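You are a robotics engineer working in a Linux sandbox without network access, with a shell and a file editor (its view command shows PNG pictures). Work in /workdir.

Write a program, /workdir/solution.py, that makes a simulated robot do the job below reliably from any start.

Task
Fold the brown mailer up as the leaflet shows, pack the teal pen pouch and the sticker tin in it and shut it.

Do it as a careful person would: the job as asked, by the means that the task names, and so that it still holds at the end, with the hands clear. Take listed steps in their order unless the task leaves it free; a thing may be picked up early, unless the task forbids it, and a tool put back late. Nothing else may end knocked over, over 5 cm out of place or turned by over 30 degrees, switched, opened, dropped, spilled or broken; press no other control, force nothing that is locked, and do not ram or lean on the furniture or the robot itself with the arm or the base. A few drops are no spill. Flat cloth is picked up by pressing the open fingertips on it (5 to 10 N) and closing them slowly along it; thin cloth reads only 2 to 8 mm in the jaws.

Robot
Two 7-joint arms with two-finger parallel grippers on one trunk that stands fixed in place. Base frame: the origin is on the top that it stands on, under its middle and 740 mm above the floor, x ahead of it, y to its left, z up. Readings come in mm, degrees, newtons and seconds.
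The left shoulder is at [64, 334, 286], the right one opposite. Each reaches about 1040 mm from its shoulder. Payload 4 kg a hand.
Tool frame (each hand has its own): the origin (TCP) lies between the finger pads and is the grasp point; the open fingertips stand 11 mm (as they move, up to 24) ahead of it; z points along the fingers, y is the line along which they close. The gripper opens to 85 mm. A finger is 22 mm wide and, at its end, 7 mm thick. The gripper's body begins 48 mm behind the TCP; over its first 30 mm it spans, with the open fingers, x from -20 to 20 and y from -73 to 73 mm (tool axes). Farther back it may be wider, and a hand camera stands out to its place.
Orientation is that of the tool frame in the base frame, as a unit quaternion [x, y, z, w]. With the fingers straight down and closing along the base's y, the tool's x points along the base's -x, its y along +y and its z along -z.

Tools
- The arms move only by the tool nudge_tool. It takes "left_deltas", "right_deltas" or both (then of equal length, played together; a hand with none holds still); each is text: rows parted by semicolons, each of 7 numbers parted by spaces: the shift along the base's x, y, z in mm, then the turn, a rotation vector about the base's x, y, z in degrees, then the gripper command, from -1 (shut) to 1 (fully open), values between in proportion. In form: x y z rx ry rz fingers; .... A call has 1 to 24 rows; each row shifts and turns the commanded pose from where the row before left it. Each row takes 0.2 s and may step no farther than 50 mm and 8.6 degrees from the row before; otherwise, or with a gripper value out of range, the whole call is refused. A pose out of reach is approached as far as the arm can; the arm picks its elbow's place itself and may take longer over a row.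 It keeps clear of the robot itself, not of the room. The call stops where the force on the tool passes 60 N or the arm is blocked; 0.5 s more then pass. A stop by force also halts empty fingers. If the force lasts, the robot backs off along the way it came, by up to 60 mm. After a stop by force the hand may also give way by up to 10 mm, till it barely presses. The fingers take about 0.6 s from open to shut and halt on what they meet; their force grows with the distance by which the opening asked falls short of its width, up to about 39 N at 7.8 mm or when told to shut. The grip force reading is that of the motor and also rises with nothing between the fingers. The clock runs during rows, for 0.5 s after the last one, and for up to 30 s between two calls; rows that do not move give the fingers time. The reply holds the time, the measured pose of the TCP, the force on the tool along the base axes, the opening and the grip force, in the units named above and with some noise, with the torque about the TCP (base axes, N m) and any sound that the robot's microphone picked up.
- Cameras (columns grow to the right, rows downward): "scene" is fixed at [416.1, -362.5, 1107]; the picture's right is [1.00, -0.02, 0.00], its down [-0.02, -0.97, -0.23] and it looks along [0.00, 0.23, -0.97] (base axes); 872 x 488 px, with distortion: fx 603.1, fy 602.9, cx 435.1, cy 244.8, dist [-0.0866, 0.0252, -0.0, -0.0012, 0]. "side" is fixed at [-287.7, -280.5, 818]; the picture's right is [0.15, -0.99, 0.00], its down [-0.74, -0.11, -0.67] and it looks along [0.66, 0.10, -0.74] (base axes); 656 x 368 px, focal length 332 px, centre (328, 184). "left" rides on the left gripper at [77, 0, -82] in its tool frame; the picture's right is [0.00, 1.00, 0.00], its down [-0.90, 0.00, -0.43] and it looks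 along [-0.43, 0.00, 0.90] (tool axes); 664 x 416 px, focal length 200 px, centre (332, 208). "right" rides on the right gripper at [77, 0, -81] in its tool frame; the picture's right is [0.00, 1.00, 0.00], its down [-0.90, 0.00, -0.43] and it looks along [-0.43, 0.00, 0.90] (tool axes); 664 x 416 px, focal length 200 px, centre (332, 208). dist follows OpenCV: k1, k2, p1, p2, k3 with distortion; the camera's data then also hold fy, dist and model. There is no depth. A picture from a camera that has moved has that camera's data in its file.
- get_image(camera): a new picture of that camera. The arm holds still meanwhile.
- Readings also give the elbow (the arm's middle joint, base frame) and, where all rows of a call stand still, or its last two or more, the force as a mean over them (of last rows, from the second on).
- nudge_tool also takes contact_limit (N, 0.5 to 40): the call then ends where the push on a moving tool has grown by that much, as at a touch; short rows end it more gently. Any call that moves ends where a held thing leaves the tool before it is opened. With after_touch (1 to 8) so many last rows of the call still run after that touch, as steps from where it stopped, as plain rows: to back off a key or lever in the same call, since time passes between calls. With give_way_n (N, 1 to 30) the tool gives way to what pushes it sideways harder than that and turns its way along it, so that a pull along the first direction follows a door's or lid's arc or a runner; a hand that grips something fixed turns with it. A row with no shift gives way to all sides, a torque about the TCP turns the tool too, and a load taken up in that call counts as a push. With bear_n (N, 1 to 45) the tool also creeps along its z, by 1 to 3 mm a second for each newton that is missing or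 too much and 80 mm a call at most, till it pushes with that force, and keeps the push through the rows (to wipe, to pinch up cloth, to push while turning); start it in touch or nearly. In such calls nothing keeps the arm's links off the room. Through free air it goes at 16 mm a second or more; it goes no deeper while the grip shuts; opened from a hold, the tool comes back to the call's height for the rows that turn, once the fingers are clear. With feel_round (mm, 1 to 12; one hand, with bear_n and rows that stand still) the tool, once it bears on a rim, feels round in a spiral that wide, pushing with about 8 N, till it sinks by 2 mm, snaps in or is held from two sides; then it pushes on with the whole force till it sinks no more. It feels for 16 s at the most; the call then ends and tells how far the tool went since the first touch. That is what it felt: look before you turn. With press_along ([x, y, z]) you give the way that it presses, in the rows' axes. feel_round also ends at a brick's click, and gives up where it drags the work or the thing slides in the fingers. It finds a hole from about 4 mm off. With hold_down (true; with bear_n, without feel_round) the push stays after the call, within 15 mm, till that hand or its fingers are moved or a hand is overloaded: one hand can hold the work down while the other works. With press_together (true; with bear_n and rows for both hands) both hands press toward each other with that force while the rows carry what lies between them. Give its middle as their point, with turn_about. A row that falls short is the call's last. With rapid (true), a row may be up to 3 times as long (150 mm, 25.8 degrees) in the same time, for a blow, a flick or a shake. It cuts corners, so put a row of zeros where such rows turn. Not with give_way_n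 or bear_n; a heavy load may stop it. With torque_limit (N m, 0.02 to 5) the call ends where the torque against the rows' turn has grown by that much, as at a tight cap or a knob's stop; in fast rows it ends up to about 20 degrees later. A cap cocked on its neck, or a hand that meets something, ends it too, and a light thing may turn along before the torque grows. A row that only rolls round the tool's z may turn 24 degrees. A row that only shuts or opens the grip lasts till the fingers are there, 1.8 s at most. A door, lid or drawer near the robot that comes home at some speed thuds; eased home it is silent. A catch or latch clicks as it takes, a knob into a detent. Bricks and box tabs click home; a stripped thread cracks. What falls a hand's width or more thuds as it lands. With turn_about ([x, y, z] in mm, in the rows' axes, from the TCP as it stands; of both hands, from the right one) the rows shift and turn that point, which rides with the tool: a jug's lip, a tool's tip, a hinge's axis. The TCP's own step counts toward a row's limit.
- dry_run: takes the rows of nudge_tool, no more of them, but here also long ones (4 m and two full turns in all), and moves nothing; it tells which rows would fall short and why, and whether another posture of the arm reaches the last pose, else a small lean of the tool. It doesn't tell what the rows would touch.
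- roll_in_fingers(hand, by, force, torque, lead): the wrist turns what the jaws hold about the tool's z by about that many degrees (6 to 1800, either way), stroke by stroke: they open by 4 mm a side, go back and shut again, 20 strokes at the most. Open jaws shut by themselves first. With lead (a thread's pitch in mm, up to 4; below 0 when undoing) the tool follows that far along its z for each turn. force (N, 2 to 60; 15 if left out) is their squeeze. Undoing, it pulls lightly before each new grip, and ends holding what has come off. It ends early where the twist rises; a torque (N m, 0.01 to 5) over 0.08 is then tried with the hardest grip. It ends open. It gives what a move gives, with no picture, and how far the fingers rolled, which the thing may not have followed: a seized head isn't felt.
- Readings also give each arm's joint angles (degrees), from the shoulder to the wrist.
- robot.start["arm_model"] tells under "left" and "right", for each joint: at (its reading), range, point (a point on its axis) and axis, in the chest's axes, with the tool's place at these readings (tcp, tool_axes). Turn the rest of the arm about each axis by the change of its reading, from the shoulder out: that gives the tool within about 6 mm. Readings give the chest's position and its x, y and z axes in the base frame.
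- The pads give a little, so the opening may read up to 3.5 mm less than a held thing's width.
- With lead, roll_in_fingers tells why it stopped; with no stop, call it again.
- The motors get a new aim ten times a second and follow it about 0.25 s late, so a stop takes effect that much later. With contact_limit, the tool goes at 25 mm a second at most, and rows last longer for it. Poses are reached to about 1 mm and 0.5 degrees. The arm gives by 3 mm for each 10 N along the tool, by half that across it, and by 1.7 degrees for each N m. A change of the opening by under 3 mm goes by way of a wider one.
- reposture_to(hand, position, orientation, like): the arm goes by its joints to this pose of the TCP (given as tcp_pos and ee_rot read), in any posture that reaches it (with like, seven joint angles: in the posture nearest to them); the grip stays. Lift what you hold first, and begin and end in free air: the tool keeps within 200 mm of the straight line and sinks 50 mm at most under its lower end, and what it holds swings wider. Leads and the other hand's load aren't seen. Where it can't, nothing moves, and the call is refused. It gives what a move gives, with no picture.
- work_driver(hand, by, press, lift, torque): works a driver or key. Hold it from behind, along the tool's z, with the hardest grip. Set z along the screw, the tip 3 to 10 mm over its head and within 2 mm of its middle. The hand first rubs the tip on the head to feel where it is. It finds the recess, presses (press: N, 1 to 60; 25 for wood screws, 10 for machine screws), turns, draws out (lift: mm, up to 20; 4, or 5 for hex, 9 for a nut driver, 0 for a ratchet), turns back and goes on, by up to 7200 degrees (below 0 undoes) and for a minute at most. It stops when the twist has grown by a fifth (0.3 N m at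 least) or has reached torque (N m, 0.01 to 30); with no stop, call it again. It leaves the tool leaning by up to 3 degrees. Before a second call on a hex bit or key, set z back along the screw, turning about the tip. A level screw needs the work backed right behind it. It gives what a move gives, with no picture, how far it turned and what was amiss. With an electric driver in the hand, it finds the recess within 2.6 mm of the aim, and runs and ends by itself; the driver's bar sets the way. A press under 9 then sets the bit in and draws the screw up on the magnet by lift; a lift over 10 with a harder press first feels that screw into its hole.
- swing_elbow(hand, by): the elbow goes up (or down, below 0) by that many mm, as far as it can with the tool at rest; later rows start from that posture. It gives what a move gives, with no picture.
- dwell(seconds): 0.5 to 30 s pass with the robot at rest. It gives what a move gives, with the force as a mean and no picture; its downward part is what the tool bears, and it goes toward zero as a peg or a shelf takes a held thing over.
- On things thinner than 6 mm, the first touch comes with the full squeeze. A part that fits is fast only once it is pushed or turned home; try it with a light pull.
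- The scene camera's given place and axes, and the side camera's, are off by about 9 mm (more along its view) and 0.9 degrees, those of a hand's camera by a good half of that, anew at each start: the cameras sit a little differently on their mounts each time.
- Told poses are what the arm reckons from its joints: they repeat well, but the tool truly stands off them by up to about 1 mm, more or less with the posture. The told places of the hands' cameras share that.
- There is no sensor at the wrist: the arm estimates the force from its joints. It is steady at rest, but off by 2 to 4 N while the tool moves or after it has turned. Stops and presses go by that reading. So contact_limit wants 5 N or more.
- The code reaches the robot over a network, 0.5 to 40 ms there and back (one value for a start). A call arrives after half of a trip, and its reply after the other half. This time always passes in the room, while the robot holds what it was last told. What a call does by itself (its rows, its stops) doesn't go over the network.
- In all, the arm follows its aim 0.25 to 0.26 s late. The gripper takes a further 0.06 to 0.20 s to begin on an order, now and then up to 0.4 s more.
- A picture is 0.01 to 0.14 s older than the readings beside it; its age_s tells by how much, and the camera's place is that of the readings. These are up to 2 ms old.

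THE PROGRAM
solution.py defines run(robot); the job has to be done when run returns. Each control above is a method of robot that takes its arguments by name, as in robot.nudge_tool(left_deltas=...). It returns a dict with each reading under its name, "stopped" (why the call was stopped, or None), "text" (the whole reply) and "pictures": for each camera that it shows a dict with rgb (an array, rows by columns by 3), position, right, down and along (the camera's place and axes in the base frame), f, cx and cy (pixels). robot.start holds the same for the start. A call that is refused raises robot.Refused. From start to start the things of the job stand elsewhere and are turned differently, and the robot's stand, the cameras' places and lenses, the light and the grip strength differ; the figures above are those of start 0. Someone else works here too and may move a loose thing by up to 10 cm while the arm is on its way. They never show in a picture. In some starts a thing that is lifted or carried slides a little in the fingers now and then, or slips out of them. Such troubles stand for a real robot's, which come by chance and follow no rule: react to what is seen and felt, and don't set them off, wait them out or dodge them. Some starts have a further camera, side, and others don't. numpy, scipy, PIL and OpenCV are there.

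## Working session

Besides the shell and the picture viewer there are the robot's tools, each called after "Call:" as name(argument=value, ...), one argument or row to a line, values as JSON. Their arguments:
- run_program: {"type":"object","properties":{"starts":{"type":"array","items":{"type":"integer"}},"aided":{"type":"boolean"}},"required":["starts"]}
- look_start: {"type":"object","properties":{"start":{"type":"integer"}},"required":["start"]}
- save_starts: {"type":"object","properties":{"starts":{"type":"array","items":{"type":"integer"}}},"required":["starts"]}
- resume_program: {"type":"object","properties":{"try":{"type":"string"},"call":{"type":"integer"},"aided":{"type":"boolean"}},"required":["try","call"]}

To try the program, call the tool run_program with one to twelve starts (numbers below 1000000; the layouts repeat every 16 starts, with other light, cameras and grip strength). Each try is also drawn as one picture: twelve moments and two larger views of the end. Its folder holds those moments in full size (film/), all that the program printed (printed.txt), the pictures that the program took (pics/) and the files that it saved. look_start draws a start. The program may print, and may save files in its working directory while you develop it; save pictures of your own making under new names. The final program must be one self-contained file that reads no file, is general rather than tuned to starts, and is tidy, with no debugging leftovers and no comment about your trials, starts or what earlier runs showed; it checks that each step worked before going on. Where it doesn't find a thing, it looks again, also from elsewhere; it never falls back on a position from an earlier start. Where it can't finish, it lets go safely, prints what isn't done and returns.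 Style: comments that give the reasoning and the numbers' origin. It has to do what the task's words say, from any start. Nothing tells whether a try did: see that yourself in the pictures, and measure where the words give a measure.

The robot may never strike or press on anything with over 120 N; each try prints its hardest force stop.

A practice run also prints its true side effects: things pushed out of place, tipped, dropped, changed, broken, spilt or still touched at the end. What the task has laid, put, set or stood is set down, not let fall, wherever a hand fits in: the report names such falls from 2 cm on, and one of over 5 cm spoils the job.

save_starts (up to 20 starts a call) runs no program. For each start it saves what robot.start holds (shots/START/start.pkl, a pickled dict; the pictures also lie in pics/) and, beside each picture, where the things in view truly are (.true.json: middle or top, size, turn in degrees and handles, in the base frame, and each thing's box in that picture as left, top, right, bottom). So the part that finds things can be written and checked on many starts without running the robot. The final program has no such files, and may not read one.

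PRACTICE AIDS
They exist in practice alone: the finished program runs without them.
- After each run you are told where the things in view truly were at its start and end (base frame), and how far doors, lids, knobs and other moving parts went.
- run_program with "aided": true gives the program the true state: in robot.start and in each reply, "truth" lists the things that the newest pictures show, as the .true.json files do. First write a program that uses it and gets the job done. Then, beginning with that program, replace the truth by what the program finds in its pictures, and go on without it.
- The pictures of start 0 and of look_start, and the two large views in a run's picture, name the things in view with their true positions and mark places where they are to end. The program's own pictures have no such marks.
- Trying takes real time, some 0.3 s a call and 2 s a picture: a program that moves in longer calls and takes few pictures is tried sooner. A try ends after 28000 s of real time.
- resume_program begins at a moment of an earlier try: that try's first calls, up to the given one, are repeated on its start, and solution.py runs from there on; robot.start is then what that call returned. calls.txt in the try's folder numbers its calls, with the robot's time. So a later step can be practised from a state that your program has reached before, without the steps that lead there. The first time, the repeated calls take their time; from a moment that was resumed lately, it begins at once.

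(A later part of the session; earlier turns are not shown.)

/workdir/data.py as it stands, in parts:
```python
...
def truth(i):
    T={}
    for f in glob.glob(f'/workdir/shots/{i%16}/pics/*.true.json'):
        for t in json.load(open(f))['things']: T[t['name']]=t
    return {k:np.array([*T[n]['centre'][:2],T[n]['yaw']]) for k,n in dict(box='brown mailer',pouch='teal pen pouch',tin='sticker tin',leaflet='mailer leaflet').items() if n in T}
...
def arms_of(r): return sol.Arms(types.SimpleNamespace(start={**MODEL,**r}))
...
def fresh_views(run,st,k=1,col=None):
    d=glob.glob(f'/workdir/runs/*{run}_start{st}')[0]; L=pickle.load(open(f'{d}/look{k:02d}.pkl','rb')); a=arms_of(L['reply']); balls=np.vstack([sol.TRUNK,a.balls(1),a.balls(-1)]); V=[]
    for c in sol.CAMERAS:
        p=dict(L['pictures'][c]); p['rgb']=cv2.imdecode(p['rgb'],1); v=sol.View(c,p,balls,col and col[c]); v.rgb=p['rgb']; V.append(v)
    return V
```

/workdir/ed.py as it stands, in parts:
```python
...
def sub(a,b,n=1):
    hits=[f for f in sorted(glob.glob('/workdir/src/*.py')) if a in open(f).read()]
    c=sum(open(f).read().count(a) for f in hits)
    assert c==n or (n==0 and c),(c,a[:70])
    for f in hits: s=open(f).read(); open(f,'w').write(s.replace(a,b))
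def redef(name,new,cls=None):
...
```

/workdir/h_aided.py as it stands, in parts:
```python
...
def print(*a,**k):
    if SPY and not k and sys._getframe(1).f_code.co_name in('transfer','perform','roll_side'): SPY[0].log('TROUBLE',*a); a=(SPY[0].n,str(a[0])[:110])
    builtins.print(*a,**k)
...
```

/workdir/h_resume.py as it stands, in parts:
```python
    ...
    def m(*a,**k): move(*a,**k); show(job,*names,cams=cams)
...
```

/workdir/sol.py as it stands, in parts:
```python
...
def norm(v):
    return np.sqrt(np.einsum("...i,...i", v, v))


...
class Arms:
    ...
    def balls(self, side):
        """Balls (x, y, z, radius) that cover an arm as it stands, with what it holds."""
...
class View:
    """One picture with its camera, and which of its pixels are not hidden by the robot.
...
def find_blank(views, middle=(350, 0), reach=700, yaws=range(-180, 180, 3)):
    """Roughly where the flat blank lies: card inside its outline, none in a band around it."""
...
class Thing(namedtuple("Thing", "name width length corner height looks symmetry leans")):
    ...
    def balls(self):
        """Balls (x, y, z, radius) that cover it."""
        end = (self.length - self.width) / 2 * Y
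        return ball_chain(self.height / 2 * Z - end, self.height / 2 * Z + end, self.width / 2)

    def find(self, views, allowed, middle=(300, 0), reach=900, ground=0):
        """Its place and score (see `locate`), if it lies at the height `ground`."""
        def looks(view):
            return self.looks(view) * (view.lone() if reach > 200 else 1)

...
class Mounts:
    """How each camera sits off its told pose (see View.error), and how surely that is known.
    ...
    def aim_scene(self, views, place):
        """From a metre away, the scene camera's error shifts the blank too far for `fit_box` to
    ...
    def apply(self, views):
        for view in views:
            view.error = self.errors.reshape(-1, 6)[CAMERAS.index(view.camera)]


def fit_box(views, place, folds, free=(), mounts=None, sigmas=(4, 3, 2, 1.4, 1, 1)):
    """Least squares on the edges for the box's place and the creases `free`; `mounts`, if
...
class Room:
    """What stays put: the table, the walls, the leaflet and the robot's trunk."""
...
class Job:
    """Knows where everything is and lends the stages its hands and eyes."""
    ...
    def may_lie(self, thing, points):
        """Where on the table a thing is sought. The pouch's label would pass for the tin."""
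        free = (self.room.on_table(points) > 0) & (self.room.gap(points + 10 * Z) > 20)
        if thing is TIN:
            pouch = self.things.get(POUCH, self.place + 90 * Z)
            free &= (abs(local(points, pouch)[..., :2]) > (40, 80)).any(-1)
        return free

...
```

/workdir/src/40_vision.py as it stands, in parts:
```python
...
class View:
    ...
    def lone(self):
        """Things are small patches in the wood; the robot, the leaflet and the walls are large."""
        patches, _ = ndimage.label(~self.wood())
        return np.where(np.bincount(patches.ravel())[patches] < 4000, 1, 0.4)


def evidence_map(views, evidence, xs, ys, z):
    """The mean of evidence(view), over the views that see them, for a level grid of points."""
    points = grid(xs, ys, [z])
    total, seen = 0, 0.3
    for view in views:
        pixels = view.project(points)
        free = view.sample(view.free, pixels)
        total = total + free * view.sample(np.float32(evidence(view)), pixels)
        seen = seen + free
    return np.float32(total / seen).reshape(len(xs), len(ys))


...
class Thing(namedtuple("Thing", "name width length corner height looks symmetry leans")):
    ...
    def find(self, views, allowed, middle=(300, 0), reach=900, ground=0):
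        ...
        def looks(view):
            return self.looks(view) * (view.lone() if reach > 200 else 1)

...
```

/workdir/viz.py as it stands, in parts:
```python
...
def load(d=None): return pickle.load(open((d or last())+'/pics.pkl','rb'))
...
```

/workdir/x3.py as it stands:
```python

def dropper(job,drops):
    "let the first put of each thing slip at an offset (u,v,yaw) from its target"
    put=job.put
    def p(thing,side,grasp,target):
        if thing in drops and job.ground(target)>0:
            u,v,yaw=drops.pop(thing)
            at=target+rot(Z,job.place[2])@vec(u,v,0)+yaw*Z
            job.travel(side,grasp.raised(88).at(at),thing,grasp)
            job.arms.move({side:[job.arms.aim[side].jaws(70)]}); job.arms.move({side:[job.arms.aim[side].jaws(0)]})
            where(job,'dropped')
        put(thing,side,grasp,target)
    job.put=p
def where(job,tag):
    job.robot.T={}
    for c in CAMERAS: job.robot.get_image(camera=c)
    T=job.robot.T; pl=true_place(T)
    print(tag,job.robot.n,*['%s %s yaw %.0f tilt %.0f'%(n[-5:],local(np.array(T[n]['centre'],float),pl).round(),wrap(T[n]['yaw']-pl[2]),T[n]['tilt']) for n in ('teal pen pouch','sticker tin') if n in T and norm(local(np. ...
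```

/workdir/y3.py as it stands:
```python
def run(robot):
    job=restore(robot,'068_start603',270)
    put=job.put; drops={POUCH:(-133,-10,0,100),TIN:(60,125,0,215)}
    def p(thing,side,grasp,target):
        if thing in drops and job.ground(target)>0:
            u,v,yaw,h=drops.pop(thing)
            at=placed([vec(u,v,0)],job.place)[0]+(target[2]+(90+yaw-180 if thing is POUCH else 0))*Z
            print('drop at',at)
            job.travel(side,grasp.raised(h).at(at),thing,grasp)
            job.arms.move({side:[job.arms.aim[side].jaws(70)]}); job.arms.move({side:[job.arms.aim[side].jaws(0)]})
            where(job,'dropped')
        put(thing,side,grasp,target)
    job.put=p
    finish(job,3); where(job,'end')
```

```bash
cd /workdir && ls runs/072_start603/pics | grep png | head -40; sed -n 318,332p runs/072_start603/calls.txt; cat h_aided.py
```

```text
304_right.png
307_scene.png
308_left.png
309_right.png
312_right.png
314_right.png
317_right.png
318_scene.png
319_left.png
320_right.png
322_right.png
324_right.png
332_right.png
333_scene.png
334_left.png
335_right.png
337_right.png
339_right.png
346_scene.png
347_left.png
348_right.png
352_right.png
355_scene.png
356_left.png
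357_right.png
360_scene.png
361_left.png
362_right.png
364_right.png
365_right.png
370_scene.png
371_left.png
372_right.png
373_scene.png
374_left.png
375_right.png
378_scene.png
379_left.png
380_right.png
383_right.png
318 517.2 s get_image
319 521.8 s nudge_tool
320 524.6 s nudge_tool
321 524.6 s get_image
322 524.7 s get_image
323 524.7 s get_image
324 527.5 s nudge_tool
325 530.6 s nudge_tool
326 530.7 s get_image
327 530.7 s get_image
328 530.8 s get_image
329 535.4 s nudge_tool
330 535.5 s get_image
331 535.6 s get_image
332 536.8 s nudge_tool


import sys,pickle,time,traceback
sys.path.insert(0,'/workdir')
np.set_printoptions(precision=1,suppress=True,linewidth=190)
TN={'front':'front wall','back':'back wall','lid':'lid','tuck':'tuck flap'}
for s_,n_ in ((1,'right'),(-1,'left')):
    for a_,b_ in {'front ear':'front ear','back ear':'back ear','wing':'lid wing','outer':'outer wall','top':'wall top','inner':'inner wall'}.items(): TN[a_,s_]=n_+' '+b_
REF={'back wall':(0,56.6),'front wall':(0,-56.6),'left outer wall':(-98.3,0),'right outer wall':(98.3,0)}
def short(n): return n if isinstance(n,str) else ''.join(w[0] for w in n[0].split())+'+-'[n[1]<0]
def true_place(T):
    t=T['brown mailer']
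    A=np.array([(0,0)]+[REF[k] for k in REF if k in T])@[1,1j]; B=np.array([t['centre'][:2]]+[T[k]['pivot'][:2] for k in REF if k in T])@[1,1j]
    r=((B-B.mean())*np.conj(A-A.mean())).sum()+3300*np.exp(1j*np.radians(t['yaw'])); r/=abs(r); c=B.mean()-r*A.mean(); return np.array([c.real,c.imag,np.degrees(np.angle(r))])
class Spy:
    "logs calls and collects truth"
    def __init__(s,robot): s.r=robot; s.start=robot.start; s.Refused=robot.Refused; s.T={}; s.n=0; s.f=open('log.txt','w'); s.g=open('joints.txt','w'); s.job=None; s.pics={}; SPY.append(s)
    def __getattr__(s,name):
        def call(**kw):
            r=getattr(s.r,name)(**kw); s.n+=1
            if name=='get_image':
                for t in r.get('truth',[]): s.T[t['name'].replace('brown mailer ','')]=t
                p=dict(r['pictures'][kw['camera']]); p['rgb']=cv2.imencode('.png',p['rgb'],[cv2.IMWRITE_PNG_COMPRESSION,1])[1]; s.pics[kw['camera']]=p
            else:
                fr=[f for f in traceback.extract_stack()[:-1] if f.name not in('move','send','work','run','call','wait')and 'solution' in f.filename]
                line='%d %.0fs %s'%(s.n,r['clock'],'>'.join(f.name for f in fr[-2:])+(' '+name if name!='nudge_tool' else ''))
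                pl=s.job.place if s.job.place is not None else np.zeros(3)
                for sd,h in ARM.items():
                    R=Rotation.from_quat(r[h+'_ee_rot']).as_matrix(); p=np.array(r[h+'_tcp_pos'])+R[:,2]*tip_length(min(85,r[h+'_width']))
                    line+=' %s%s[%.0f %.0f %.0f] F[%.0f %.0f %.0f] w%.0f'%(h[0],'*' if h+'_deltas' in kw else '',*local(p,pl),*(np.array(r[h+'_wrist_force'])@rot(Z,pl[2])),r[h+'_width'])
                print(s.n,fr[-1].name if fr else '-',*[x for h in ARM.values() for k in ('tcp_pos','ee_rot','elbow','joint angles') for x in r[h+'_'+k]],file=s.g,flush=True)
                for k,v in r.items():
                    if v and not(k in('text','clock','truth','pictures') or k.startswith(('left_','right_','chest')) or 'joints allow' in k or 'so far' in k): line+=' | %s: %s'%(k[:40],str(v)[:110])
                s.log(line)
            return r
        return call
    def log(s,*a): print(*a,file=s.f,flush=True)
class Dev(Job):
    looks=0
    def look(self,cameras=CAMERAS):
        self.robot.T={}; views=Job.look(self,cameras); self.looks+=1
        rec=dict(pictures=dict(self.robot.pics),reply={k:v for k,v in self.arms.reply.items() if k not in('pictures','truth')},T=self.robot.T,place=self.place,folds=dict(self.folds),errors=self.mounts.errors,colours=self.colours,n=self.robot.n,
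                 by='>'.join(f.name for f in traceback.extract_stack()[-4:-1]),stage=self.todo[0].name if self.todo else 'end')
        pickle.dump(rec,open('look%02d.pkl'%self.looks,'wb')); return views
    def measure(self,*a,**k):
        before=self.place
        try: Job.measure(self,*a,**k)
        finally:
            T=self.robot.T; tf={k:T[n]['now'] for k,n in TN.items() if n in T}; last=getattr(self,'last',FLAT); self.last={**last,**tf}; t=T.get('brown mailer')
            self.robot.log('LOOK',self.looks,self.place.round().astype(int),'moved %.0f'%apart(self.place,before),*(['err',self.place-true_place(T)]+['tilt',t['tilt'],t['centre'][2]]*(t['tilt']>0 or t['centre'][2]>2) if t else []),
              ' '.join('%s=%.0f(%.0f)'%(short(k),tf[k],self.folds[k]) for k in tf if abs(tf[k]-last[k])>2.5 or abs(tf[k]-self.folds[k])>8) if T else ' '.join('%s=(%.0f)'%(short(k),self.folds[k]) for k in (a[0] if a else ())))
    def sight(self,thing,how,*a):
        place=self.things[thing]; got=how(self,thing,*a); t=self.robot.T.get({POUCH:'teal pen pouch',TIN:'sticker tin'}[thing]); p=self.things[thing]
        if not got or norm((p-place)[:2])>8 or t and (t['tilt']>2 or norm(p[:2]-t['centre'][:2])>6): self.robot.log('SIGHT',self.looks,thing.name,got,'expected',place,'seen',p,'true',t and (t['centre'],t['yaw'],t['tilt']))
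        return got
    def spot(self,thing,*a): return self.sight(thing,Job.spot,*a)
    def search(self,thing): return self.sight(thing,Job.search)
    def find_things(self,views):
        s=Job.find_things(self,views); self.robot.log('FIND',*['%s %.2f %s'%(t.name,v,self.things.get(t)) for t,v in s.items()]); return s
    def take_stock(self,views):
        s=Job.take_stock(self,views); self.robot.log('STOCK %.2f'%s,self.place,*self.things.values()); return s
    def prepare(self):
        st=self.todo[0]; self.robot.log('=====',st.name); self.tries=getattr(self,'tries',[])+[st.name]
        if self.tries.count(st.name)>3: raise SystemError('third try')
        pickle.dump((self.robot.n,{k:v for k,v in vars(self).items() if k in('colours','place','folds')},vars(self.room),vars(self.mounts),{t.name:p for t,p in self.things.items()},[t.name for t in self.packed],len(self.todo)),open('state%03d.pkl'%self.robot.n,'wb'))
        return Job.prepare(self)
    def plan(self):
        p=Job.plan(self); self.robot.log('PLAN',' '.join('%+d'%s+(str(q.astype(int)) if i==0 or apart(q,p[i-1][2])>0 else '') for i,(_,s,q) in enumerate(p))); return p
    def transfer(self,thing,h):
        self.robot.log('TRANSFER',thing.name[-5:],'%.1f'%h.cost,h.side,'y%.0f lean%.0f'%(h.grasp.p[1],atan2(h.grasp.R[1,2],-h.grasp.R[2,2])),h.source.astype(int),h.target.astype(int)); return Job.transfer(self,thing,h)
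import builtins
SPY=[]
def print(*a,**k):
    if SPY and not k and sys._getframe(1).f_code.co_name in('transfer','perform','roll_side'): SPY[0].log('TROUBLE',*a); a=(SPY[0].n,str(a[0])[:110])
    builtins.print(*a,**k)
def run(robot):
    spy=Spy(robot); job=spy.job=Dev(spy)
    try: job.work(); print('DONE',job.arms.reply['clock'])
    except Exception as e: print('FAIL',job.todo[0].name,spy.n,repr(e)); spy.log(traceback.format_exc())
```

```bash
cd /workdir && python3 - <<'E'
import pickle,cv2,numpy as np
ims=[]
for k in (13,14,15):
    l=pickle.load(open('runs/072_start603/look%02d.pkl'%k,'rb'))
    print(k,l['n'],l['by'])
    for c in ('scene','left','right') if k<15 else ():
        ims.append(cv2.resize(cv2.imdecode(l['pictures'][c]['rgb'],1)[...,::-1],(560,350)))
cv2.imwrite('v/a.png',np.vstack([np.hstack(ims[:3]),np.hstack(ims[3:])]))
E
```

```text
13 323 search>sight>search
14 328 search>sight>search
15 330 spot>sight>spot
```

View /workdir/v/a.png

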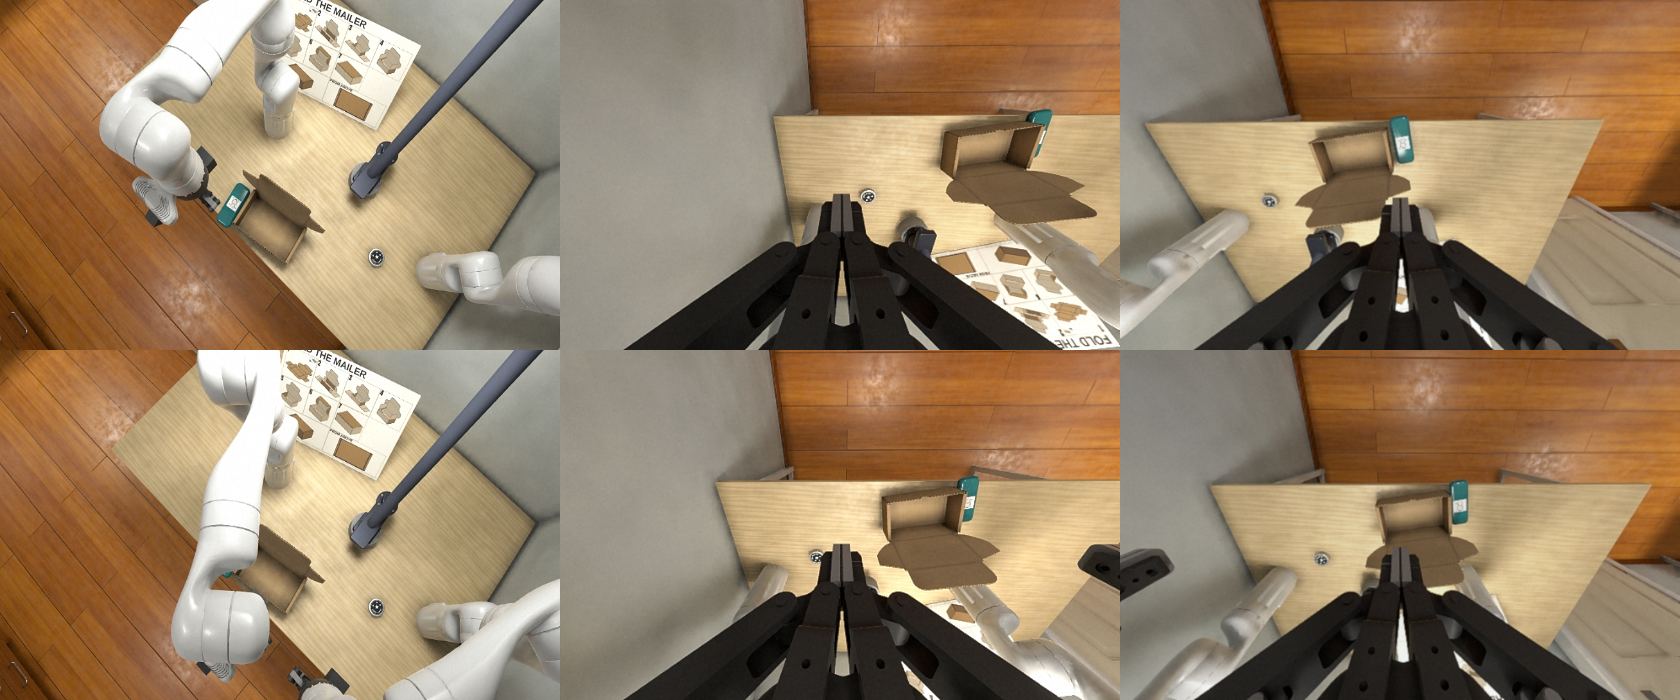

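```bash
cd /workdir && cat stock.py; cat data.py | head -60; ls runs | sed 's/_.*//' | uniq -c | tail -30 | tr '\n' ' '
```

```text
"offline survey check: python3 stock.py run start..."
from data import *
import sys,solution as S
from PIL import Image
def start_views(d,col):
    V=[]
    lay=int(d.split('start')[1])%16
    st=pickle.load(open(f'/workdir/shots/{lay}/start.pkl','rb')); a=arms_of(st); balls=np.vstack([sol.TRUNK,a.balls(1),a.balls(-1)])
    for c in sol.CAMERAS:
        p=json.load(open(f'{d}/pics/000_{c}.json')); p['rgb']=np.array(Image.open(f'{d}/pics/000_{c}.png').convert('RGB')); V.append(sol.View(c,p,balls,col[c]))
    return V
run=sys.argv[1]
for st in sys.argv[2:] or [d.split('start')[1] for d in sorted(glob.glob(f'runs/{run}_*'))]:
    d=glob.glob(f'/workdir/runs/*{run}_start{st}')[0]
    V=fresh_views(run,st); V+=start_views(d,{v.camera:v.table_colour for v in V}); T=truth(int(st))
    place,s0=sol.find_blank(V); m=sol.Mounts(); m.aim_scene(V,place); place,_=sol.fit_box(V,place,sol.FLAT,(),m,(8,6,4,3,2,1.4,1,1)); room=sol.Room(V)
    ft=lambda p:(room.on_table(p)>0)&(room.gap(p+10*sol.Z)>35)
    o=[st,*["%.2f"%np.divide(*np.add(sol.agreement([v],place,sol.FLAT),1e-9)) for v in V[:3]],'blank %.2f'%s0,place-start_truth(int(st))]
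    for n,t in (('pouch',sol.POUCH),('tin',sol.TIN)):
        p,s=t.find(V,ft); _,s2=t.find(V,lambda q:ft(q)&(sol.norm(q[...,:2]-p[:2])>110)); o+=[n,'%.2f/%.2f'%(s,s2),(p-T[n])[:2] if n in T else '?']
    print(*o,'leaf',room.leaflet-T['leaflet'] if 'leaflet' in T else room.leaflet,flush=True)
import pickle,glob,json,numpy as np,cv2,viz
np.set_printoptions(precision=1,suppress=True,linewidth=190)
def survey(i): return pickle.load(open(sorted(glob.glob(f'/workdir/runs/0[23]*_start{i}/survey.pkl'))[-1],'rb'))
def truth(i):
    T={}
    for f in glob.glob(f'/workdir/shots/{i%16}/pics/*.true.json'):
        for t in json.load(open(f))['things']: T[t['name']]=t
    return {k:np.array([*T[n]['centre'][:2],T[n]['yaw']]) for k,n in dict(box='brown mailer',pouch='teal pen pouch',tin='sticker tin',leaflet='mailer leaflet').items() if n in T}
import sol,types
MODEL={k:v for k,v in pickle.load(open('/workdir/shots/0/start.pkl','rb')).items() if k in('arm_model','chest position')}
def arms_of(r): return sol.Arms(types.SimpleNamespace(start={**MODEL,**r}))
def views_of(i):
    S=survey(i); out=[]; col={}
    for r in S[::-1]:
        a=arms_of(r); balls=np.vstack([sol.TRUNK,a.balls(1),a.balls(-1)])
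        for c,p in r['pictures'].items():
            if c=='side': continue
            v=sol.View(c,p,balls,col.get(c)); col[c]=v.table_colour; v.rgb=p['rgb']; out.append(v)
    return out
def classes(v):
    im=v.rgb//3
    for f,c in (('table',(200,200,0)),('card',(200,100,0)),('floor',(120,0,0)),('paper',(255,255,255)),('teal',(0,255,255))): im[getattr(v,f)()]=c
    m=v.free<0.5; im[m]=v.rgb[m]//2+np.uint8([0,0,100]); return im
def overlay(v,place,folds,k=2):
    o=sol.Outline(v,place,folds); m,q=o.match(1.5); im=cv2.resize(v.rgb,None,fx=k,fy=k,interpolation=cv2.INTER_CUBIC)
    for p,g in zip(o.pixels,q): cv2.circle(im,tuple(np.int32(((p+.5)*k-.5)*16)),20,(0,255,0) if g>.4 else (255,0,0),-1,cv2.LINE_AA,4)
    return im
REF={'back wall':(0,56.6),'front wall':(0,-56.6),'left outer wall':(-98.3,0),'right outer wall':(98.3,0)}
def fine_truth(things,flat=False):
    T={t['name'].replace('brown mailer ',''):t for t in things}; t=T['brown mailer']; ref=dict(REF)
    if flat: ref.update({'left wall top':(-161.3,0),'right wall top':(161.3,0),'left inner wall':(-168.1,0),'right inner wall':(168.1,0),'lid':(0,119.5),'tuck flap':(0,228.3)})
    A=np.array([(0,0)]+[ref[k] for k in ref if k in T])@[1,1j]; B=np.array([t['centre'][:2]]+[T[k]['pivot'][:2] for k in ref if k in T])@[1,1j]
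    r=((B-B.mean())*np.conj(A-A.mean())).sum()+3300*np.exp(1j*np.radians(t['yaw'])); r/=abs(r); c=B.mean()-r*A.mean(); return np.array([c.real,c.imag,np.degrees(np.angle(r))])
def start_truth(i): return fine_truth([t for f in glob.glob(f'/workdir/shots/{i%16}/pics/*.true.json') for t in json.load(open(f))['things']],True)
def load_look(run,start,k):
    d=glob.glob(f'/workdir/runs/*{run}_start{start}')[0]; L=pickle.load(open(f'{d}/look{k:02d}.pkl','rb')); a=arms_of(L['reply']); balls=np.vstack([sol.TRUNK,a.balls(1),a.balls(-1)]); V=[]
    for i,c in enumerate(sol.CAMERAS):
        p=dict(L['pictures'][c]); p['rgb']=cv2.imdecode(p['rgb'],1); v=sol.View(c,p,balls,L['colours'].get(c)); v.rgb=p['rgb']; v.error=L['errors'].reshape(-1,6)[i]; V.append(v)
    L['views']=V; L['arms']=a; return L
def true_state(L):
    import solution as S
    T=L['T']; f={k:T[n]['now'] for k,n in S.TN.items() if n in T}
    return (S.true_place(T) if 'brown mailer' in T else None),f,T.get('brown mailer',{}).get('tilt')
def n_looks(run,start): return len(glob.glob(f'/workdir/runs/*{run}_start{start}/look*.pkl'))
def short(n): return n if isinstance(n,str) else ''.join(w[0] for w in n[0].split())+'+-'[n[1]<0]
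def fresh_views(run,st,k=1,col=None):
    d=glob.glob(f'/workdir/runs/*{run}_start{st}')[0]; L=pickle.load(open(f'{d}/look{k:02d}.pkl','rb')); a=arms_of(L['reply']); balls=np.vstack([sol.TRUNK,a.balls(1),a.balls(-1)]); V=[]
    for c in sol.CAMERAS:
        p=dict(L['pictures'][c]); p['rgb']=cv2.imdecode(p['rgb'],1); v=sol.View(c,p,balls,col and col[c]); v.rgb=p['rgb']; V.append(v)
    return V
      1 043       1 044       1 045       1 046       1 047       1 048       1 049       1 050       1 051      10 052       1 053      10 054       1 055       1 056       2 057       1 058       7 059      10 060       8 061       1 062       1 063       1 064       1 065       1 066       1 067      10 068       1 069       1 070       1 071       1 072 
```

```bash
cd /workdir && cat > t4.py <<'E'
from data import *
import sys
from scipy import ndimage
from PIL import Image
def start_views(d,col):
    V=[]
    lay=int(d.split('start')[1])%16
    st=pickle.load(open(f'/workdir/shots/{lay}/start.pkl','rb')); a=arms_of(st); balls=np.vstack([sol.TRUNK,a.balls(1),a.balls(-1)])
    for c in sol.CAMERAS:
        p=json.load(open(f'{d}/pics/000_{c}.json')); p['rgb']=np.array(Image.open(f'{d}/pics/000_{c}.png').convert('RGB')); V.append(sol.View(c,p,balls,col[c]))
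    return V
old=sol.View.lone; cur=[None]
def new(self):
    patches,_=ndimage.label(cur[0].looks(self)>0)
    return np.where(np.bincount(patches.ravel())[patches]<4000,1,0.4)
for run in sys.argv[1:]:
  for st in [d.split('start')[1] for d in sorted(glob.glob(f'runs/{run}_*'))]:
    d=glob.glob(f'/workdir/runs/*{run}_start{st}')[0]
    V=fresh_views(run,st); V+=start_views(d,{v.camera:v.table_colour for v in V}); T=truth(int(st))
    place,s0=sol.find_blank(V); m=sol.Mounts(); m.apply(V); m.aim_scene(V,place); place,_=sol.fit_box(V,place,sol.FLAT,(),m,(8,6,4,3,2,1.4,1,1)); room=sol.Room(V)
    job=types.SimpleNamespace(room=room,place=place,things={})
    o=[st]
    for n,t in (('pouch',sol.POUCH),('tin',sol.TIN)):
      ft=lambda q:sol.Job.may_lie(job,t,q); cur[0]=t; o.append('|')
      for f in (old,new):
        sol.View.lone=f
        p,s=t.find(V,ft); _,s2=t.find(V,lambda q:ft(q)&(sol.norm(q[...,:2]-p[:2])>110)); o+=['%.2f/%.2f'%(s,s2),'%.0f'%sol.norm((p-T[n])[:2]) if n in T else '?']
      job.things[t]=p
    print(*o,flush=True)
E
./mk h_aided.py; (OMP_NUM_THREADS=1 timeout 560 python3 t4.py 068 054 > /tmp/a.txt & OMP_NUM_THREADS=1 timeout 560 python3 t4.py 060 052 > /tmp/b.txt; wait); cat /tmp/a.txt /tmp/b.txt
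```

```text
600 | 0.66/0.19 5 0.74/0.19 4 | 0.76/0.13 5 0.76/0.13 5
602 | 0.77/0.20 3 0.77/0.20 3 | 0.65/0.17 1 0.64/0.17 2
603 | 0.65/0.18 5 0.70/0.18 4 | 0.70/0.17 4 0.70/0.17 4
604 | 0.62/0.19 2 0.74/0.19 3 | 0.72/0.17 2 0.71/0.17 2
607 | 0.75/0.17 3 0.75/0.17 3 | 0.71/0.19 4 0.68/0.19 4
610 | 0.55/0.19 2 0.68/0.19 3 | 0.67/0.17 1 0.65/0.17 1
611 | 0.55/0.18 3 0.67/0.18 3 | 0.71/0.19 3 0.72/0.19 4
612 | 0.60/0.19 6 0.66/0.19 6 | 0.74/0.19 0 0.73/0.19 0
613 | 0.73/0.21 3 0.73/0.21 3 | 0.72/0.17 1 0.71/0.17 1
614 | 0.62/0.21 2 0.70/0.21 2 | 0.75/0.15 1 0.74/0.15 1
212 | 0.57/0.18 4 0.68/0.18 4 | 0.74/0.16 3 0.74/0.16 3
222 | 0.65/0.17 1 0.65/0.17 1 | 0.53/0.18 2 0.52/0.18 3
305 | 0.69/0.26 6 0.69/0.26 6 | 0.73/0.22 2 0.71/0.22 3
306 | 0.76/0.19 2 0.76/0.19 2 | 0.70/0.18 2 0.70/0.18 2
309 | 0.63/0.24 6 0.72/0.24 6 | 0.75/0.16 1 0.74/0.16 2
310 | 0.74/0.19 2 0.74/0.19 2 | 0.72/0.17 2 0.73/0.17 2
313 | 0.59/0.18 3 0.63/0.18 3 | 0.71/0.17 1 0.69/0.17 1
317 | 0.73/0.21 2 0.73/0.21 2 | 0.69/0.24 3 0.69/0.18 2
318 | 0.61/0.18 1 0.61/0.18 1 | 0.72/0.17 4 0.72/0.17 4
319 | 0.66/0.18 4 0.76/0.18 4 | 0.77/0.17 1 0.76/0.17 1
400 | 0.48/0.17 7 0.70/0.17 7 | 0.75/0.17 3 0.74/0.17 3
402 | 0.71/0.15 3 0.71/0.15 3 | 0.44/0.28 1 0.46/0.18 1
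403 | 0.64/0.17 4 0.75/0.17 5 | 0.70/0.16 2 0.70/0.16 2
404 | 0.60/0.17 5 0.76/0.17 5 | 0.74/0.16 2 0.74/0.16 2
406 | 0.72/0.17 4 0.72/0.17 4 | 0.71/0.14 1 0.71/0.14 1
407 | 0.74/0.25 5 0.74/0.25 5 | 0.64/0.20 1 0.64/0.20 1
408 | 0.61/0.16 5 0.71/0.16 5 | 0.74/0.15 1 0.73/0.15 1
409 | 0.62/0.20 4 0.65/0.20 4 | 0.71/0.18 1 0.70/0.19 1
411 | 0.67/0.19 4 0.73/0.19 4 | 0.72/0.13 0 0.71/0.13 0
414 | 0.67/0.17 3 0.67/0.17 3 | 0.50/0.19 2 0.50/0.19 2
208 | 0.47/0.20 4 0.68/0.20 5 | 0.60/0.16 1 0.60/0.16 1
211 | 0.65/0.19 2 0.77/0.19 2 | 0.73/0.20 2 0.74/0.20 3
212 | 0.57/0.19 4 0.68/0.19 4 | 0.74/0.20 4 0.74/0.20 4
215 | 0.72/0.22 4 0.72/0.22 4 | 0.76/0.22 1 0.75/0.22 1
216 | 0.63/0.20 1 0.69/0.20 0 | 0.71/0.21 2 0.71/0.21 2
217 | 0.53/0.16 4 0.53/0.16 4 | 0.33/0.18 4 0.32/0.18 4
218 | 0.75/0.19 4 0.75/0.19 4 | 0.70/0.20 1 0.70/0.20 2
219 | 0.74/0.18 6 0.74/0.18 6 | 0.68/0.21 1 0.66/0.21 2
220 | 0.58/0.25 7 0.75/0.25 7 | 0.73/0.20 1 0.72/0.20 1
222 | 0.63/0.18 1 0.66/0.18 1 | 0.41/0.19 0 0.41/0.19 1
```

```bash
cd /workdir && python3 - <<'E'
from ed import *
redef('lone','',cls='View')
sub('''def evidence_map(views,''','''def lone(looks):
    """Things are small patches of their colour; the robot, the leaflet and the walls are large."""
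    patches, _ = ndimage.label(looks > 0)
    return looks * np.where(np.bincount(patches.ravel())[patches] < 4000, 1, 0.4)


def evidence_map(views,''')
sub('''            return self.looks(view) * (view.lone() if reach > 200 else 1)''','''            return lone(self.looks(view)) if reach > 200 else self.looks(view)''')
E
grep -n -B8 -A3 "^def lone" src/40_vision.py; ./mk h_aided.py h_resume.py x3.py y3.py
```

```text
109-    def teal(self):
110-        return self.red < -8
111-
112-    def tin(self):
113-        """Grey like the tin's bare metal, and better still black like its label."""
114-        return (self.warm < 0.6) * ~self.teal() * np.clip(0.4 - self.light, 0.8, 1)
115-
116-
117:def lone(looks):
118-    """Things are small patches of their colour; the robot, the leaflet and the walls are large."""
119-    patches, _ = ndimage.label(looks > 0)
120-    return looks * np.where(np.bincount(patches.ravel())[patches] < 4000, 1, 0.4)
```

Call:
resume_program(
  try="068_start603",
  call=270,
  aided=true,
)

```text
start 603: the program ran to its end; ended at 791 s after 261 calls; force stops 0; side effects: order tin was dropped, not set down; sticker tin was let fall 21 cm into its place; picture: runs/073_start603/film.png
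truly, at the start (base frame, mm): brown mailer middle [254.0, -154.0, 2.0], turned 115.0 degrees; teal pen pouch middle [228.0, -517.0, 11.0], turned -48.0 degrees; brown mailer inside top [250.0, -155.0, 3.0], turned 115.0 degrees; sticker tin middle [145.0, 171.0, 9.0], turned 133.0 degrees; brown mailer front wall middle [333.0, -117.0, 2.0], turned to 0.0 degrees (shut 90.0, open 0.0); brown mailer right front ear middle [282.0, -8.0, 2.0], turned to -0.0 degrees (shut 90.0, open 0.0); brown mailer left front ear middle [382.0, -226.0, 2.0], turned to -0.0 degrees (shut 90.0, open 0.0); brown mailer left inner wall middle [337.0, -334.0, 2.0], turned to 0.0 degrees (shut 90.0, open 0.0); brown mailer left wall top middle [323.0, -303.0, 2.0], turned to 0.0 degrees (shut 90.0, open 0.0)
truly, at the end (base frame, mm): brown mailer middle [299.0, -81.0, 2.0], turned 100.0 degrees; teal pen pouch middle [295.0, -85.0, 14.0], turned 10.0 degrees; brown mailer inside top [295.0, -81.0, 3.0], turned 100.0 degrees; sticker tin middle [164.0, -43.0, 9.0], turned -176.0 degrees; brown mailer tuck flap middle [221.0, -95.0, 201.0], turned to -0.0 degrees (shut 90.0, open 0.0); brown mailer left lid wing middle [250.0, -201.0, 119.0], turned to 0.5 degrees (shut 90.0, open 0.0); brown mailer left wall top middle [315.0, -175.0, 64.0], turned to 91.4 degrees (shut 90.0, open 0.0); brown mailer lid middle [231.0, -93.0, 119.0], turned to -0.9 degrees (shut 90.0, open 0.0); brown mailer left outer wall middle [316.0, -178.0, 33.0], turned to 89.5 degrees (shut 90.0, open 0.0); brown mailer left inner wall middle [315.0, -171.0, 33.0], turned to 87.9 degrees (shut 90.0, open 0.0); brown mailer left back ear middle [281.0, -181.0, 34.0], turned to 89.5 degrees (shut 90.0, open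 0.0); brown mailer right lid wing middle [211.0, 16.0, 119.0], turned to 0.1 degrees (shut 90.0, open 0.0); brown mailer front wall middle [355.0, -71.0, 33.0], turned to 89.6 degrees (shut 90.0, open 0.0); brown mailer back wall middle [240.0, -91.0, 33.0], turned to 84.3 degrees (shut 90.0, open 0.0); brown mailer right wall top middle [282.0, 13.0, 64.0], turned to 91.5 degrees (shut 90.0, open 0.0)
truly, parts that move: brown mailer front wall turns from 90 (shut) to 0 (open) degrees: 0 at the start, 0 to 89.7 on the way, 89.6 at the end; brown mailer right front ear turns from 90 (shut) to 0 (open) degrees: -0 at the start, -0 to 89.5 on the way, 89.5 at the end; brown mailer left front ear turns from 90 (shut) to 0 (open) degrees: -0 at the start, -0 to 89.5 on the way, 89.5 at the end; brown mailer left inner wall turns from 90 (shut) to 0 (open) degrees: 0 at the start, 0 to 87.9 on the way, 87.9 at the end; brown mailer left wall top turns from 90 (shut) to 0 (open) degrees: 0 at the start, 0 to 93.5 on the way, 91.4 at the end; brown mailer right wall top turns from 90 (shut) to 0 (open) degrees: 92.9 at the start, 91.5 to 92.9 on the way, 91.5 at the end; brown mailer right lid wing turns from 90 (shut) to 0 (open) degrees: 0.1 at the start, 0.1 to 0.1 on the way, 0.1 at the end; brown mailer right outer wall turns from 90 (shut) to 0 (open) degrees: 89.6 at the start, 89.5 to 89.6 on the way, 89.5 at the end
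280 pen pouch: it has been moved
drop at [ 344.3 -270.9  100. ]
dropped 314 pouch [-127.  -13.   11.] yaw -179 tilt 0
315 pen pouch: it slipped out of the fingers
drop at [165.1 -43.8 100.2]
dropped 435 pouch [-3.  4. 14.] yaw -90 tilt 0 r tin [ 61. 126.   9.] yaw 84 tilt 0
436 sticker tin: it slipped out of the fingers
452 pack the sticker tin: the sticker tin is nowhere to be seen
469 sticker tin: it is not where it was
485 pack the sticker tin: the sticker tin is nowhere to be seen
502 sticker tin: it is not where it was
518 pack the sticker tin: the sticker tin is nowhere to be seen
FAIL pack the sticker tin SystemError('third try')
end 531 pouch [-3.  4. 14.] yaw -90 tilt 0 r tin [ 61. 126.   9.] yaw 84 tilt 0
```

```bash
cd /workdir && grep -E "TRANSFER|TROUBLE|FIND|SIGHT" runs/073_start603/log.txt | cut -c1-150 | sed -n 6,22p; python3 - <<'E'
import pickle,cv2,numpy as np,glob
ims=[]
L=[(f,pickle.load(open(f,'rb'))) for f in sorted(glob.glob('runs/073_start603/look*.pkl'))]
for f,l in [(f,l) for f,l in L if l['n']>436 and 'search' in l['by']][:2]:
    print(f,l['n'],l['by'])
    for c in ('scene','left','right'):
        ims.append(cv2.resize(cv2.imdecode(l['pictures'][c]['rgb'],1)[...,::-1],(560,350)))
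cv2.imwrite('v/a.png',np.vstack([np.hstack(ims[:3]),np.hstack(ims[3:])]))
E
cat src/45_track.py | sed -n 1,90p; cat src/20_blank.py | sed -n 50,105p
```

```text
TRANSFER pouch 0.0 -1 y0 lean0 [ 290 -577  151] [ 309 -141  189]
TROUBLE pen pouch: it slipped out of the fingers
SIGHT 12 pen pouch False expected [ 289. -578.  149.] seen [ 289. -578.  149.] true ([341.0, -261.0, 11.0], -81.0, 0)
FIND pen pouch 0.50 [ 344. -259.  100.] sticker tin 0.74 [146. 171.  -3.]
SIGHT 14 pen pouch None expected [ 289. -578.  149.] seen [ 344. -259.  100.] true ([341.0, -261.0, 11.0], -81.0, 0)
TRANSFER pouch 0.0 -1 y-4 lean12 [ 344 -259  100] [249  39 190]
TRANSFER r tin 0.3 -1 y5 lean-15 [146 171 207] [255 230 210]
TRANSFER r tin 0.1 1 y-4 lean12 [255 230  63] [296 -81 100]
TROUBLE sticker tin: it slipped out of the fingers
SIGHT 34 sticker tin False expected [252. 232.   0.] seen [252. 232.   0.] true ([164.0, -43.0, 9.0], -176.0, 0)
FIND sticker tin 0.20 [252. 232.   0.]
SIGHT 37 sticker tin False expected [252. 232.   0.] seen [252. 232.   0.] true ([164.0, -43.0, 9.0], -176.0, 0)
TROUBLE pack the sticker tin: the sticker tin is nowhere to be seen
FIND sticker tin 0.16 [252. 232.   0.]
TRANSFER r tin 0.1 1 y-4 lean12 [252 232  60] [296 -81 100]
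SIGHT 42 sticker tin False expected [252. 232.   0.] seen [252. 232.   0.] true ([164.0, -43.0, 9.0], -176.0, 0)
TROUBLE sticker tin: it is not where it was
runs/073_start603/look35.pkl 444 search>sight>search
runs/073_start603/look36.pkl 449 search>sight>search
# ---------------------------------------------------------------------------- measuring the box

EDGE_IS_CREASE = EDGE_NEXT == np.array(
    [NAMES.index(panel.parent) if panel.parent else -2 for panel in PANELS.values()])[EDGE_PANEL]
EDGE_IS_CUT = ~EDGE_IS_CREASE & np.array(
    [beyond < 0 or PANELS[NAMES[beyond]].parent != NAMES[own]
     for own, beyond in zip(EDGE_PANEL, EDGE_NEXT)])


def carried_by(name):
    """The numbers of a panel and of all that hang on it."""
    children = [child for child in NAMES if PANELS[child].parent == name]
    return sum(map(carried_by, children), [NAMES.index(name)])


class Outline:
    """The edges of the box that a view should show: where, and which way is out of the card."""

    def __init__(self, view, place, folds, panels=None):
        R, t = panel_frames(folds)
        bent = np.array([abs(folds[name]) > 25 for name in NAMES])[EDGE_PANEL]
        buried = [NAMES.index(ear) for s in SIDES if folds["inner", s] > 80
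                  for ear in side_creases(s)[3:]]
        wanted = (EDGE_IS_CUT | EDGE_IS_CREASE & bent) & ~np.isin(EDGE_PANEL, buried)
        index = np.flatnonzero(wanted if panels is None else wanted & np.isin(EDGE_PANEL, panels))
        own, points = EDGE_PANEL[index], box_edges(folds)[index]
        camera = local(view.position, place)
        outward, face = np.einsum("nij,nj->ni", R[own], EDGE_OUT[index]), R[own, :, 2]
        across = unit(np.cross(np.cross(face, outward), points - camera))
        across *= np.sign((across * outward).sum(1))[:, None]
        # Of the two corners of a cut edge, the outer one in the picture bounds the card.
        corner = HALF_CARD * face * np.sign((face * across).sum(1))[:, None]
        points = points + corner

        # Follow each line of sight in each panel's flat frame to see whether the panel is in it.
        start = np.einsum("pji,pj->pi", R, camera - t)[:, None]
        sight = (points + across - camera) @ R
        part = (HALF_CARD - start[..., 2]) / (sight[..., 2] + 1e-9)
        numbers = np.arange(len(NAMES))[:, None]
        hidden = (panel_at(start + part[..., None] * sight) == numbers) & (numbers != own)
        hidden &= (part > 0) & (part < 1 - 4 / norm(sight))

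        pixels = view.project(placed(points, place))
        shown = ~hidden.any(0) & (view.sample(view.free, pixels) > 0.99)
        self.view, self.index, self.corner = view, index[shown], corner[shown]
        self.pixels = pixels[shown]
        self.normal = unit(view.project(placed(points + across, place)) - pixels)[shown]
        along = view.project(placed(points + np.cross(face, outward), place)) - pixels
        self.along = unit(along[shown])
        self.normal = unit(self.normal - self.along * (self.normal * self.along).sum(1)[:, None])
        # Creases are rounded, and edges seen end on fill few pixels: both count for less.
        self.weight = np.where(EDGE_IS_CUT[self.index], 1, 0.5) * np.minimum(norm(along[shown]) * 2, 1)

    def offsets(self, edges, place):
        """How many pixels outward the edges move if the box or the camera is changed."""
        pixels = self.view.project(placed(edges[self.index] + self.corner, place))
        return ((pixels - self.pixels) * self.normal).sum(1)

    def match(self, sigma):
        """For each edge, the offset of the nearest step in the picture that has card on its
        inner side, and how well (0 to 1) that step agrees within about `sigma` pixels."""
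        view = self.view
        steps = np.arange(-np.ceil(2.5 * sigma) - 4, np.ceil(2.5 * sigma) + 5)
        pixels = (self.pixels[:, None, None] + steps[:, None, None] * self.normal[:, None, None]
                  + vec(-3, -1.5, 0, 1.5, 3)[:, None] * self.along[:, None, None])
        red, light, free = (view.sample(c, pixels).mean(2) for c in (view.red, view.light, view.free))
        red_step, light_step = (3.4 * ndimage.gaussian_filter1d(c, 0.8, order=1, mode="nearest")
                                for c in (red, light))
        # Colour is noisy in the dark; the wood's grain stays under a step of 0.2 in brightness.
        strength = np.hypot(red_step * np.exp(np.minimum(light, 0)), light_step / 0.3)
        before, peak, after = strength[:, 2:-4], strength[:, 3:-3], strength[:, 4:-2]
        tallest = ndimage.maximum_filter1d(strength, 5)[:, 3:-3]
        where = steps[3:-3] + np.clip((after - before) / (4 * peak - 2 * (before + after) + 1e-6), -1, 1)
        vote = (peak >= tallest) * np.clip(2.5 * peak - 0.75, 0, 1) * (free[:, :-6] * free[:, 6:] > 0.9)
        vote *= np.clip(2 * np.maximum(red[:, 1:-5], red[:, 2:-4]), 0, 1)
        vote *= np.exp(-0.5 * (where / sigma) ** 2)
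        best = np.arange(len(vote)), vote.argmax(1)
        return where[best], vote[best]


def agreement(views, place, folds, panels=None, sigma=1.5):
    """How many of the expected edges the pictures bear out, and how many are expected."""
    outlines = [Outline(view, place, folds, panels) for view in views]
    return (sum(outline.match(sigma)[1] @ outline.weight for outline in outlines),
            sum(outline.weight.sum() for outline in outlines))


class Mounts:
    """How each camera sits off its told pose (see View.error), and how surely that is known.
    The first spreads are those of the robot's description; the flat blank is the test chart."""

def side_creases(side):
    """The creases that a side fixes once it is rolled over the ears and locked in the floor."""
    return [(name, side) for name in ("outer", "top", "inner", "front ear", "back ear")]


def label_map():
    """Each square mm of the flat blank, at [v + 300, u + 300], holds its panel's number."""
    labels = np.full((600, 600), -1, np.int32)
    for number, panel in enumerate(PANELS.values()):
        cv2.fillPoly(labels, [np.int32(np.round(panel.outline)) + 300], number)
    return labels


LABELS = label_map()


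def panel_at(points):
    column, row = np.moveaxis(np.clip(points[..., :2] + 300.5, 0, 599).astype(int), -1, 0)
    return LABELS[row, column]


def edge_samples(pitch=7):
    """Points along all panel outlines: panel number, place and outward direction."""
    samples = []
    for number, panel in enumerate(PANELS.values()):
        corners = np.c_[panel.outline, np.full(len(panel.outline), HALF_CARD)]
        sense = np.sign(cv2.contourArea(np.float32(panel.outline), True))
        for a, b in zip(corners, np.roll(corners, -1, 0)):
            count = int(round(norm(b - a) / pitch))
            samples += [(number, a + (b - a) * (k + 0.5) / count, sense * unit(np.cross(b - a, Z)))
                        for k in range(count)]
    return map(np.array, zip(*samples))


EDGE_PANEL, EDGE_POINT, EDGE_OUT = edge_samples()
EDGE_NEXT = panel_at(EDGE_POINT + 3 * EDGE_OUT)  # the panel across a crease or slit, else -1


def panel_frames(folds):
    """Rotations and shifts that take the panels from the flat blank to the folded box."""
    frames = {None: (np.eye(3), np.zeros(3))}
    for name, panel in PANELS.items():
        R, t = frames[panel.parent]
        turn = rot(np.cross(panel.outward, Z), folds[name])
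        pivot = panel.crease * panel.outward + HALF_CARD * Z
        frames[name] = R @ turn, t + R @ (pivot - turn @ pivot)
    return [np.array([frames[name][k] for name in NAMES]) for k in (0, 1)]


def box_edges(folds):
    """The edge samples of the folded box, in the box frame."""
    R, t = panel_frames(folds)
    return np.einsum("nij,nj->ni", R[EDGE_PANEL], EDGE_POINT) + t[EDGE_PANEL]
```

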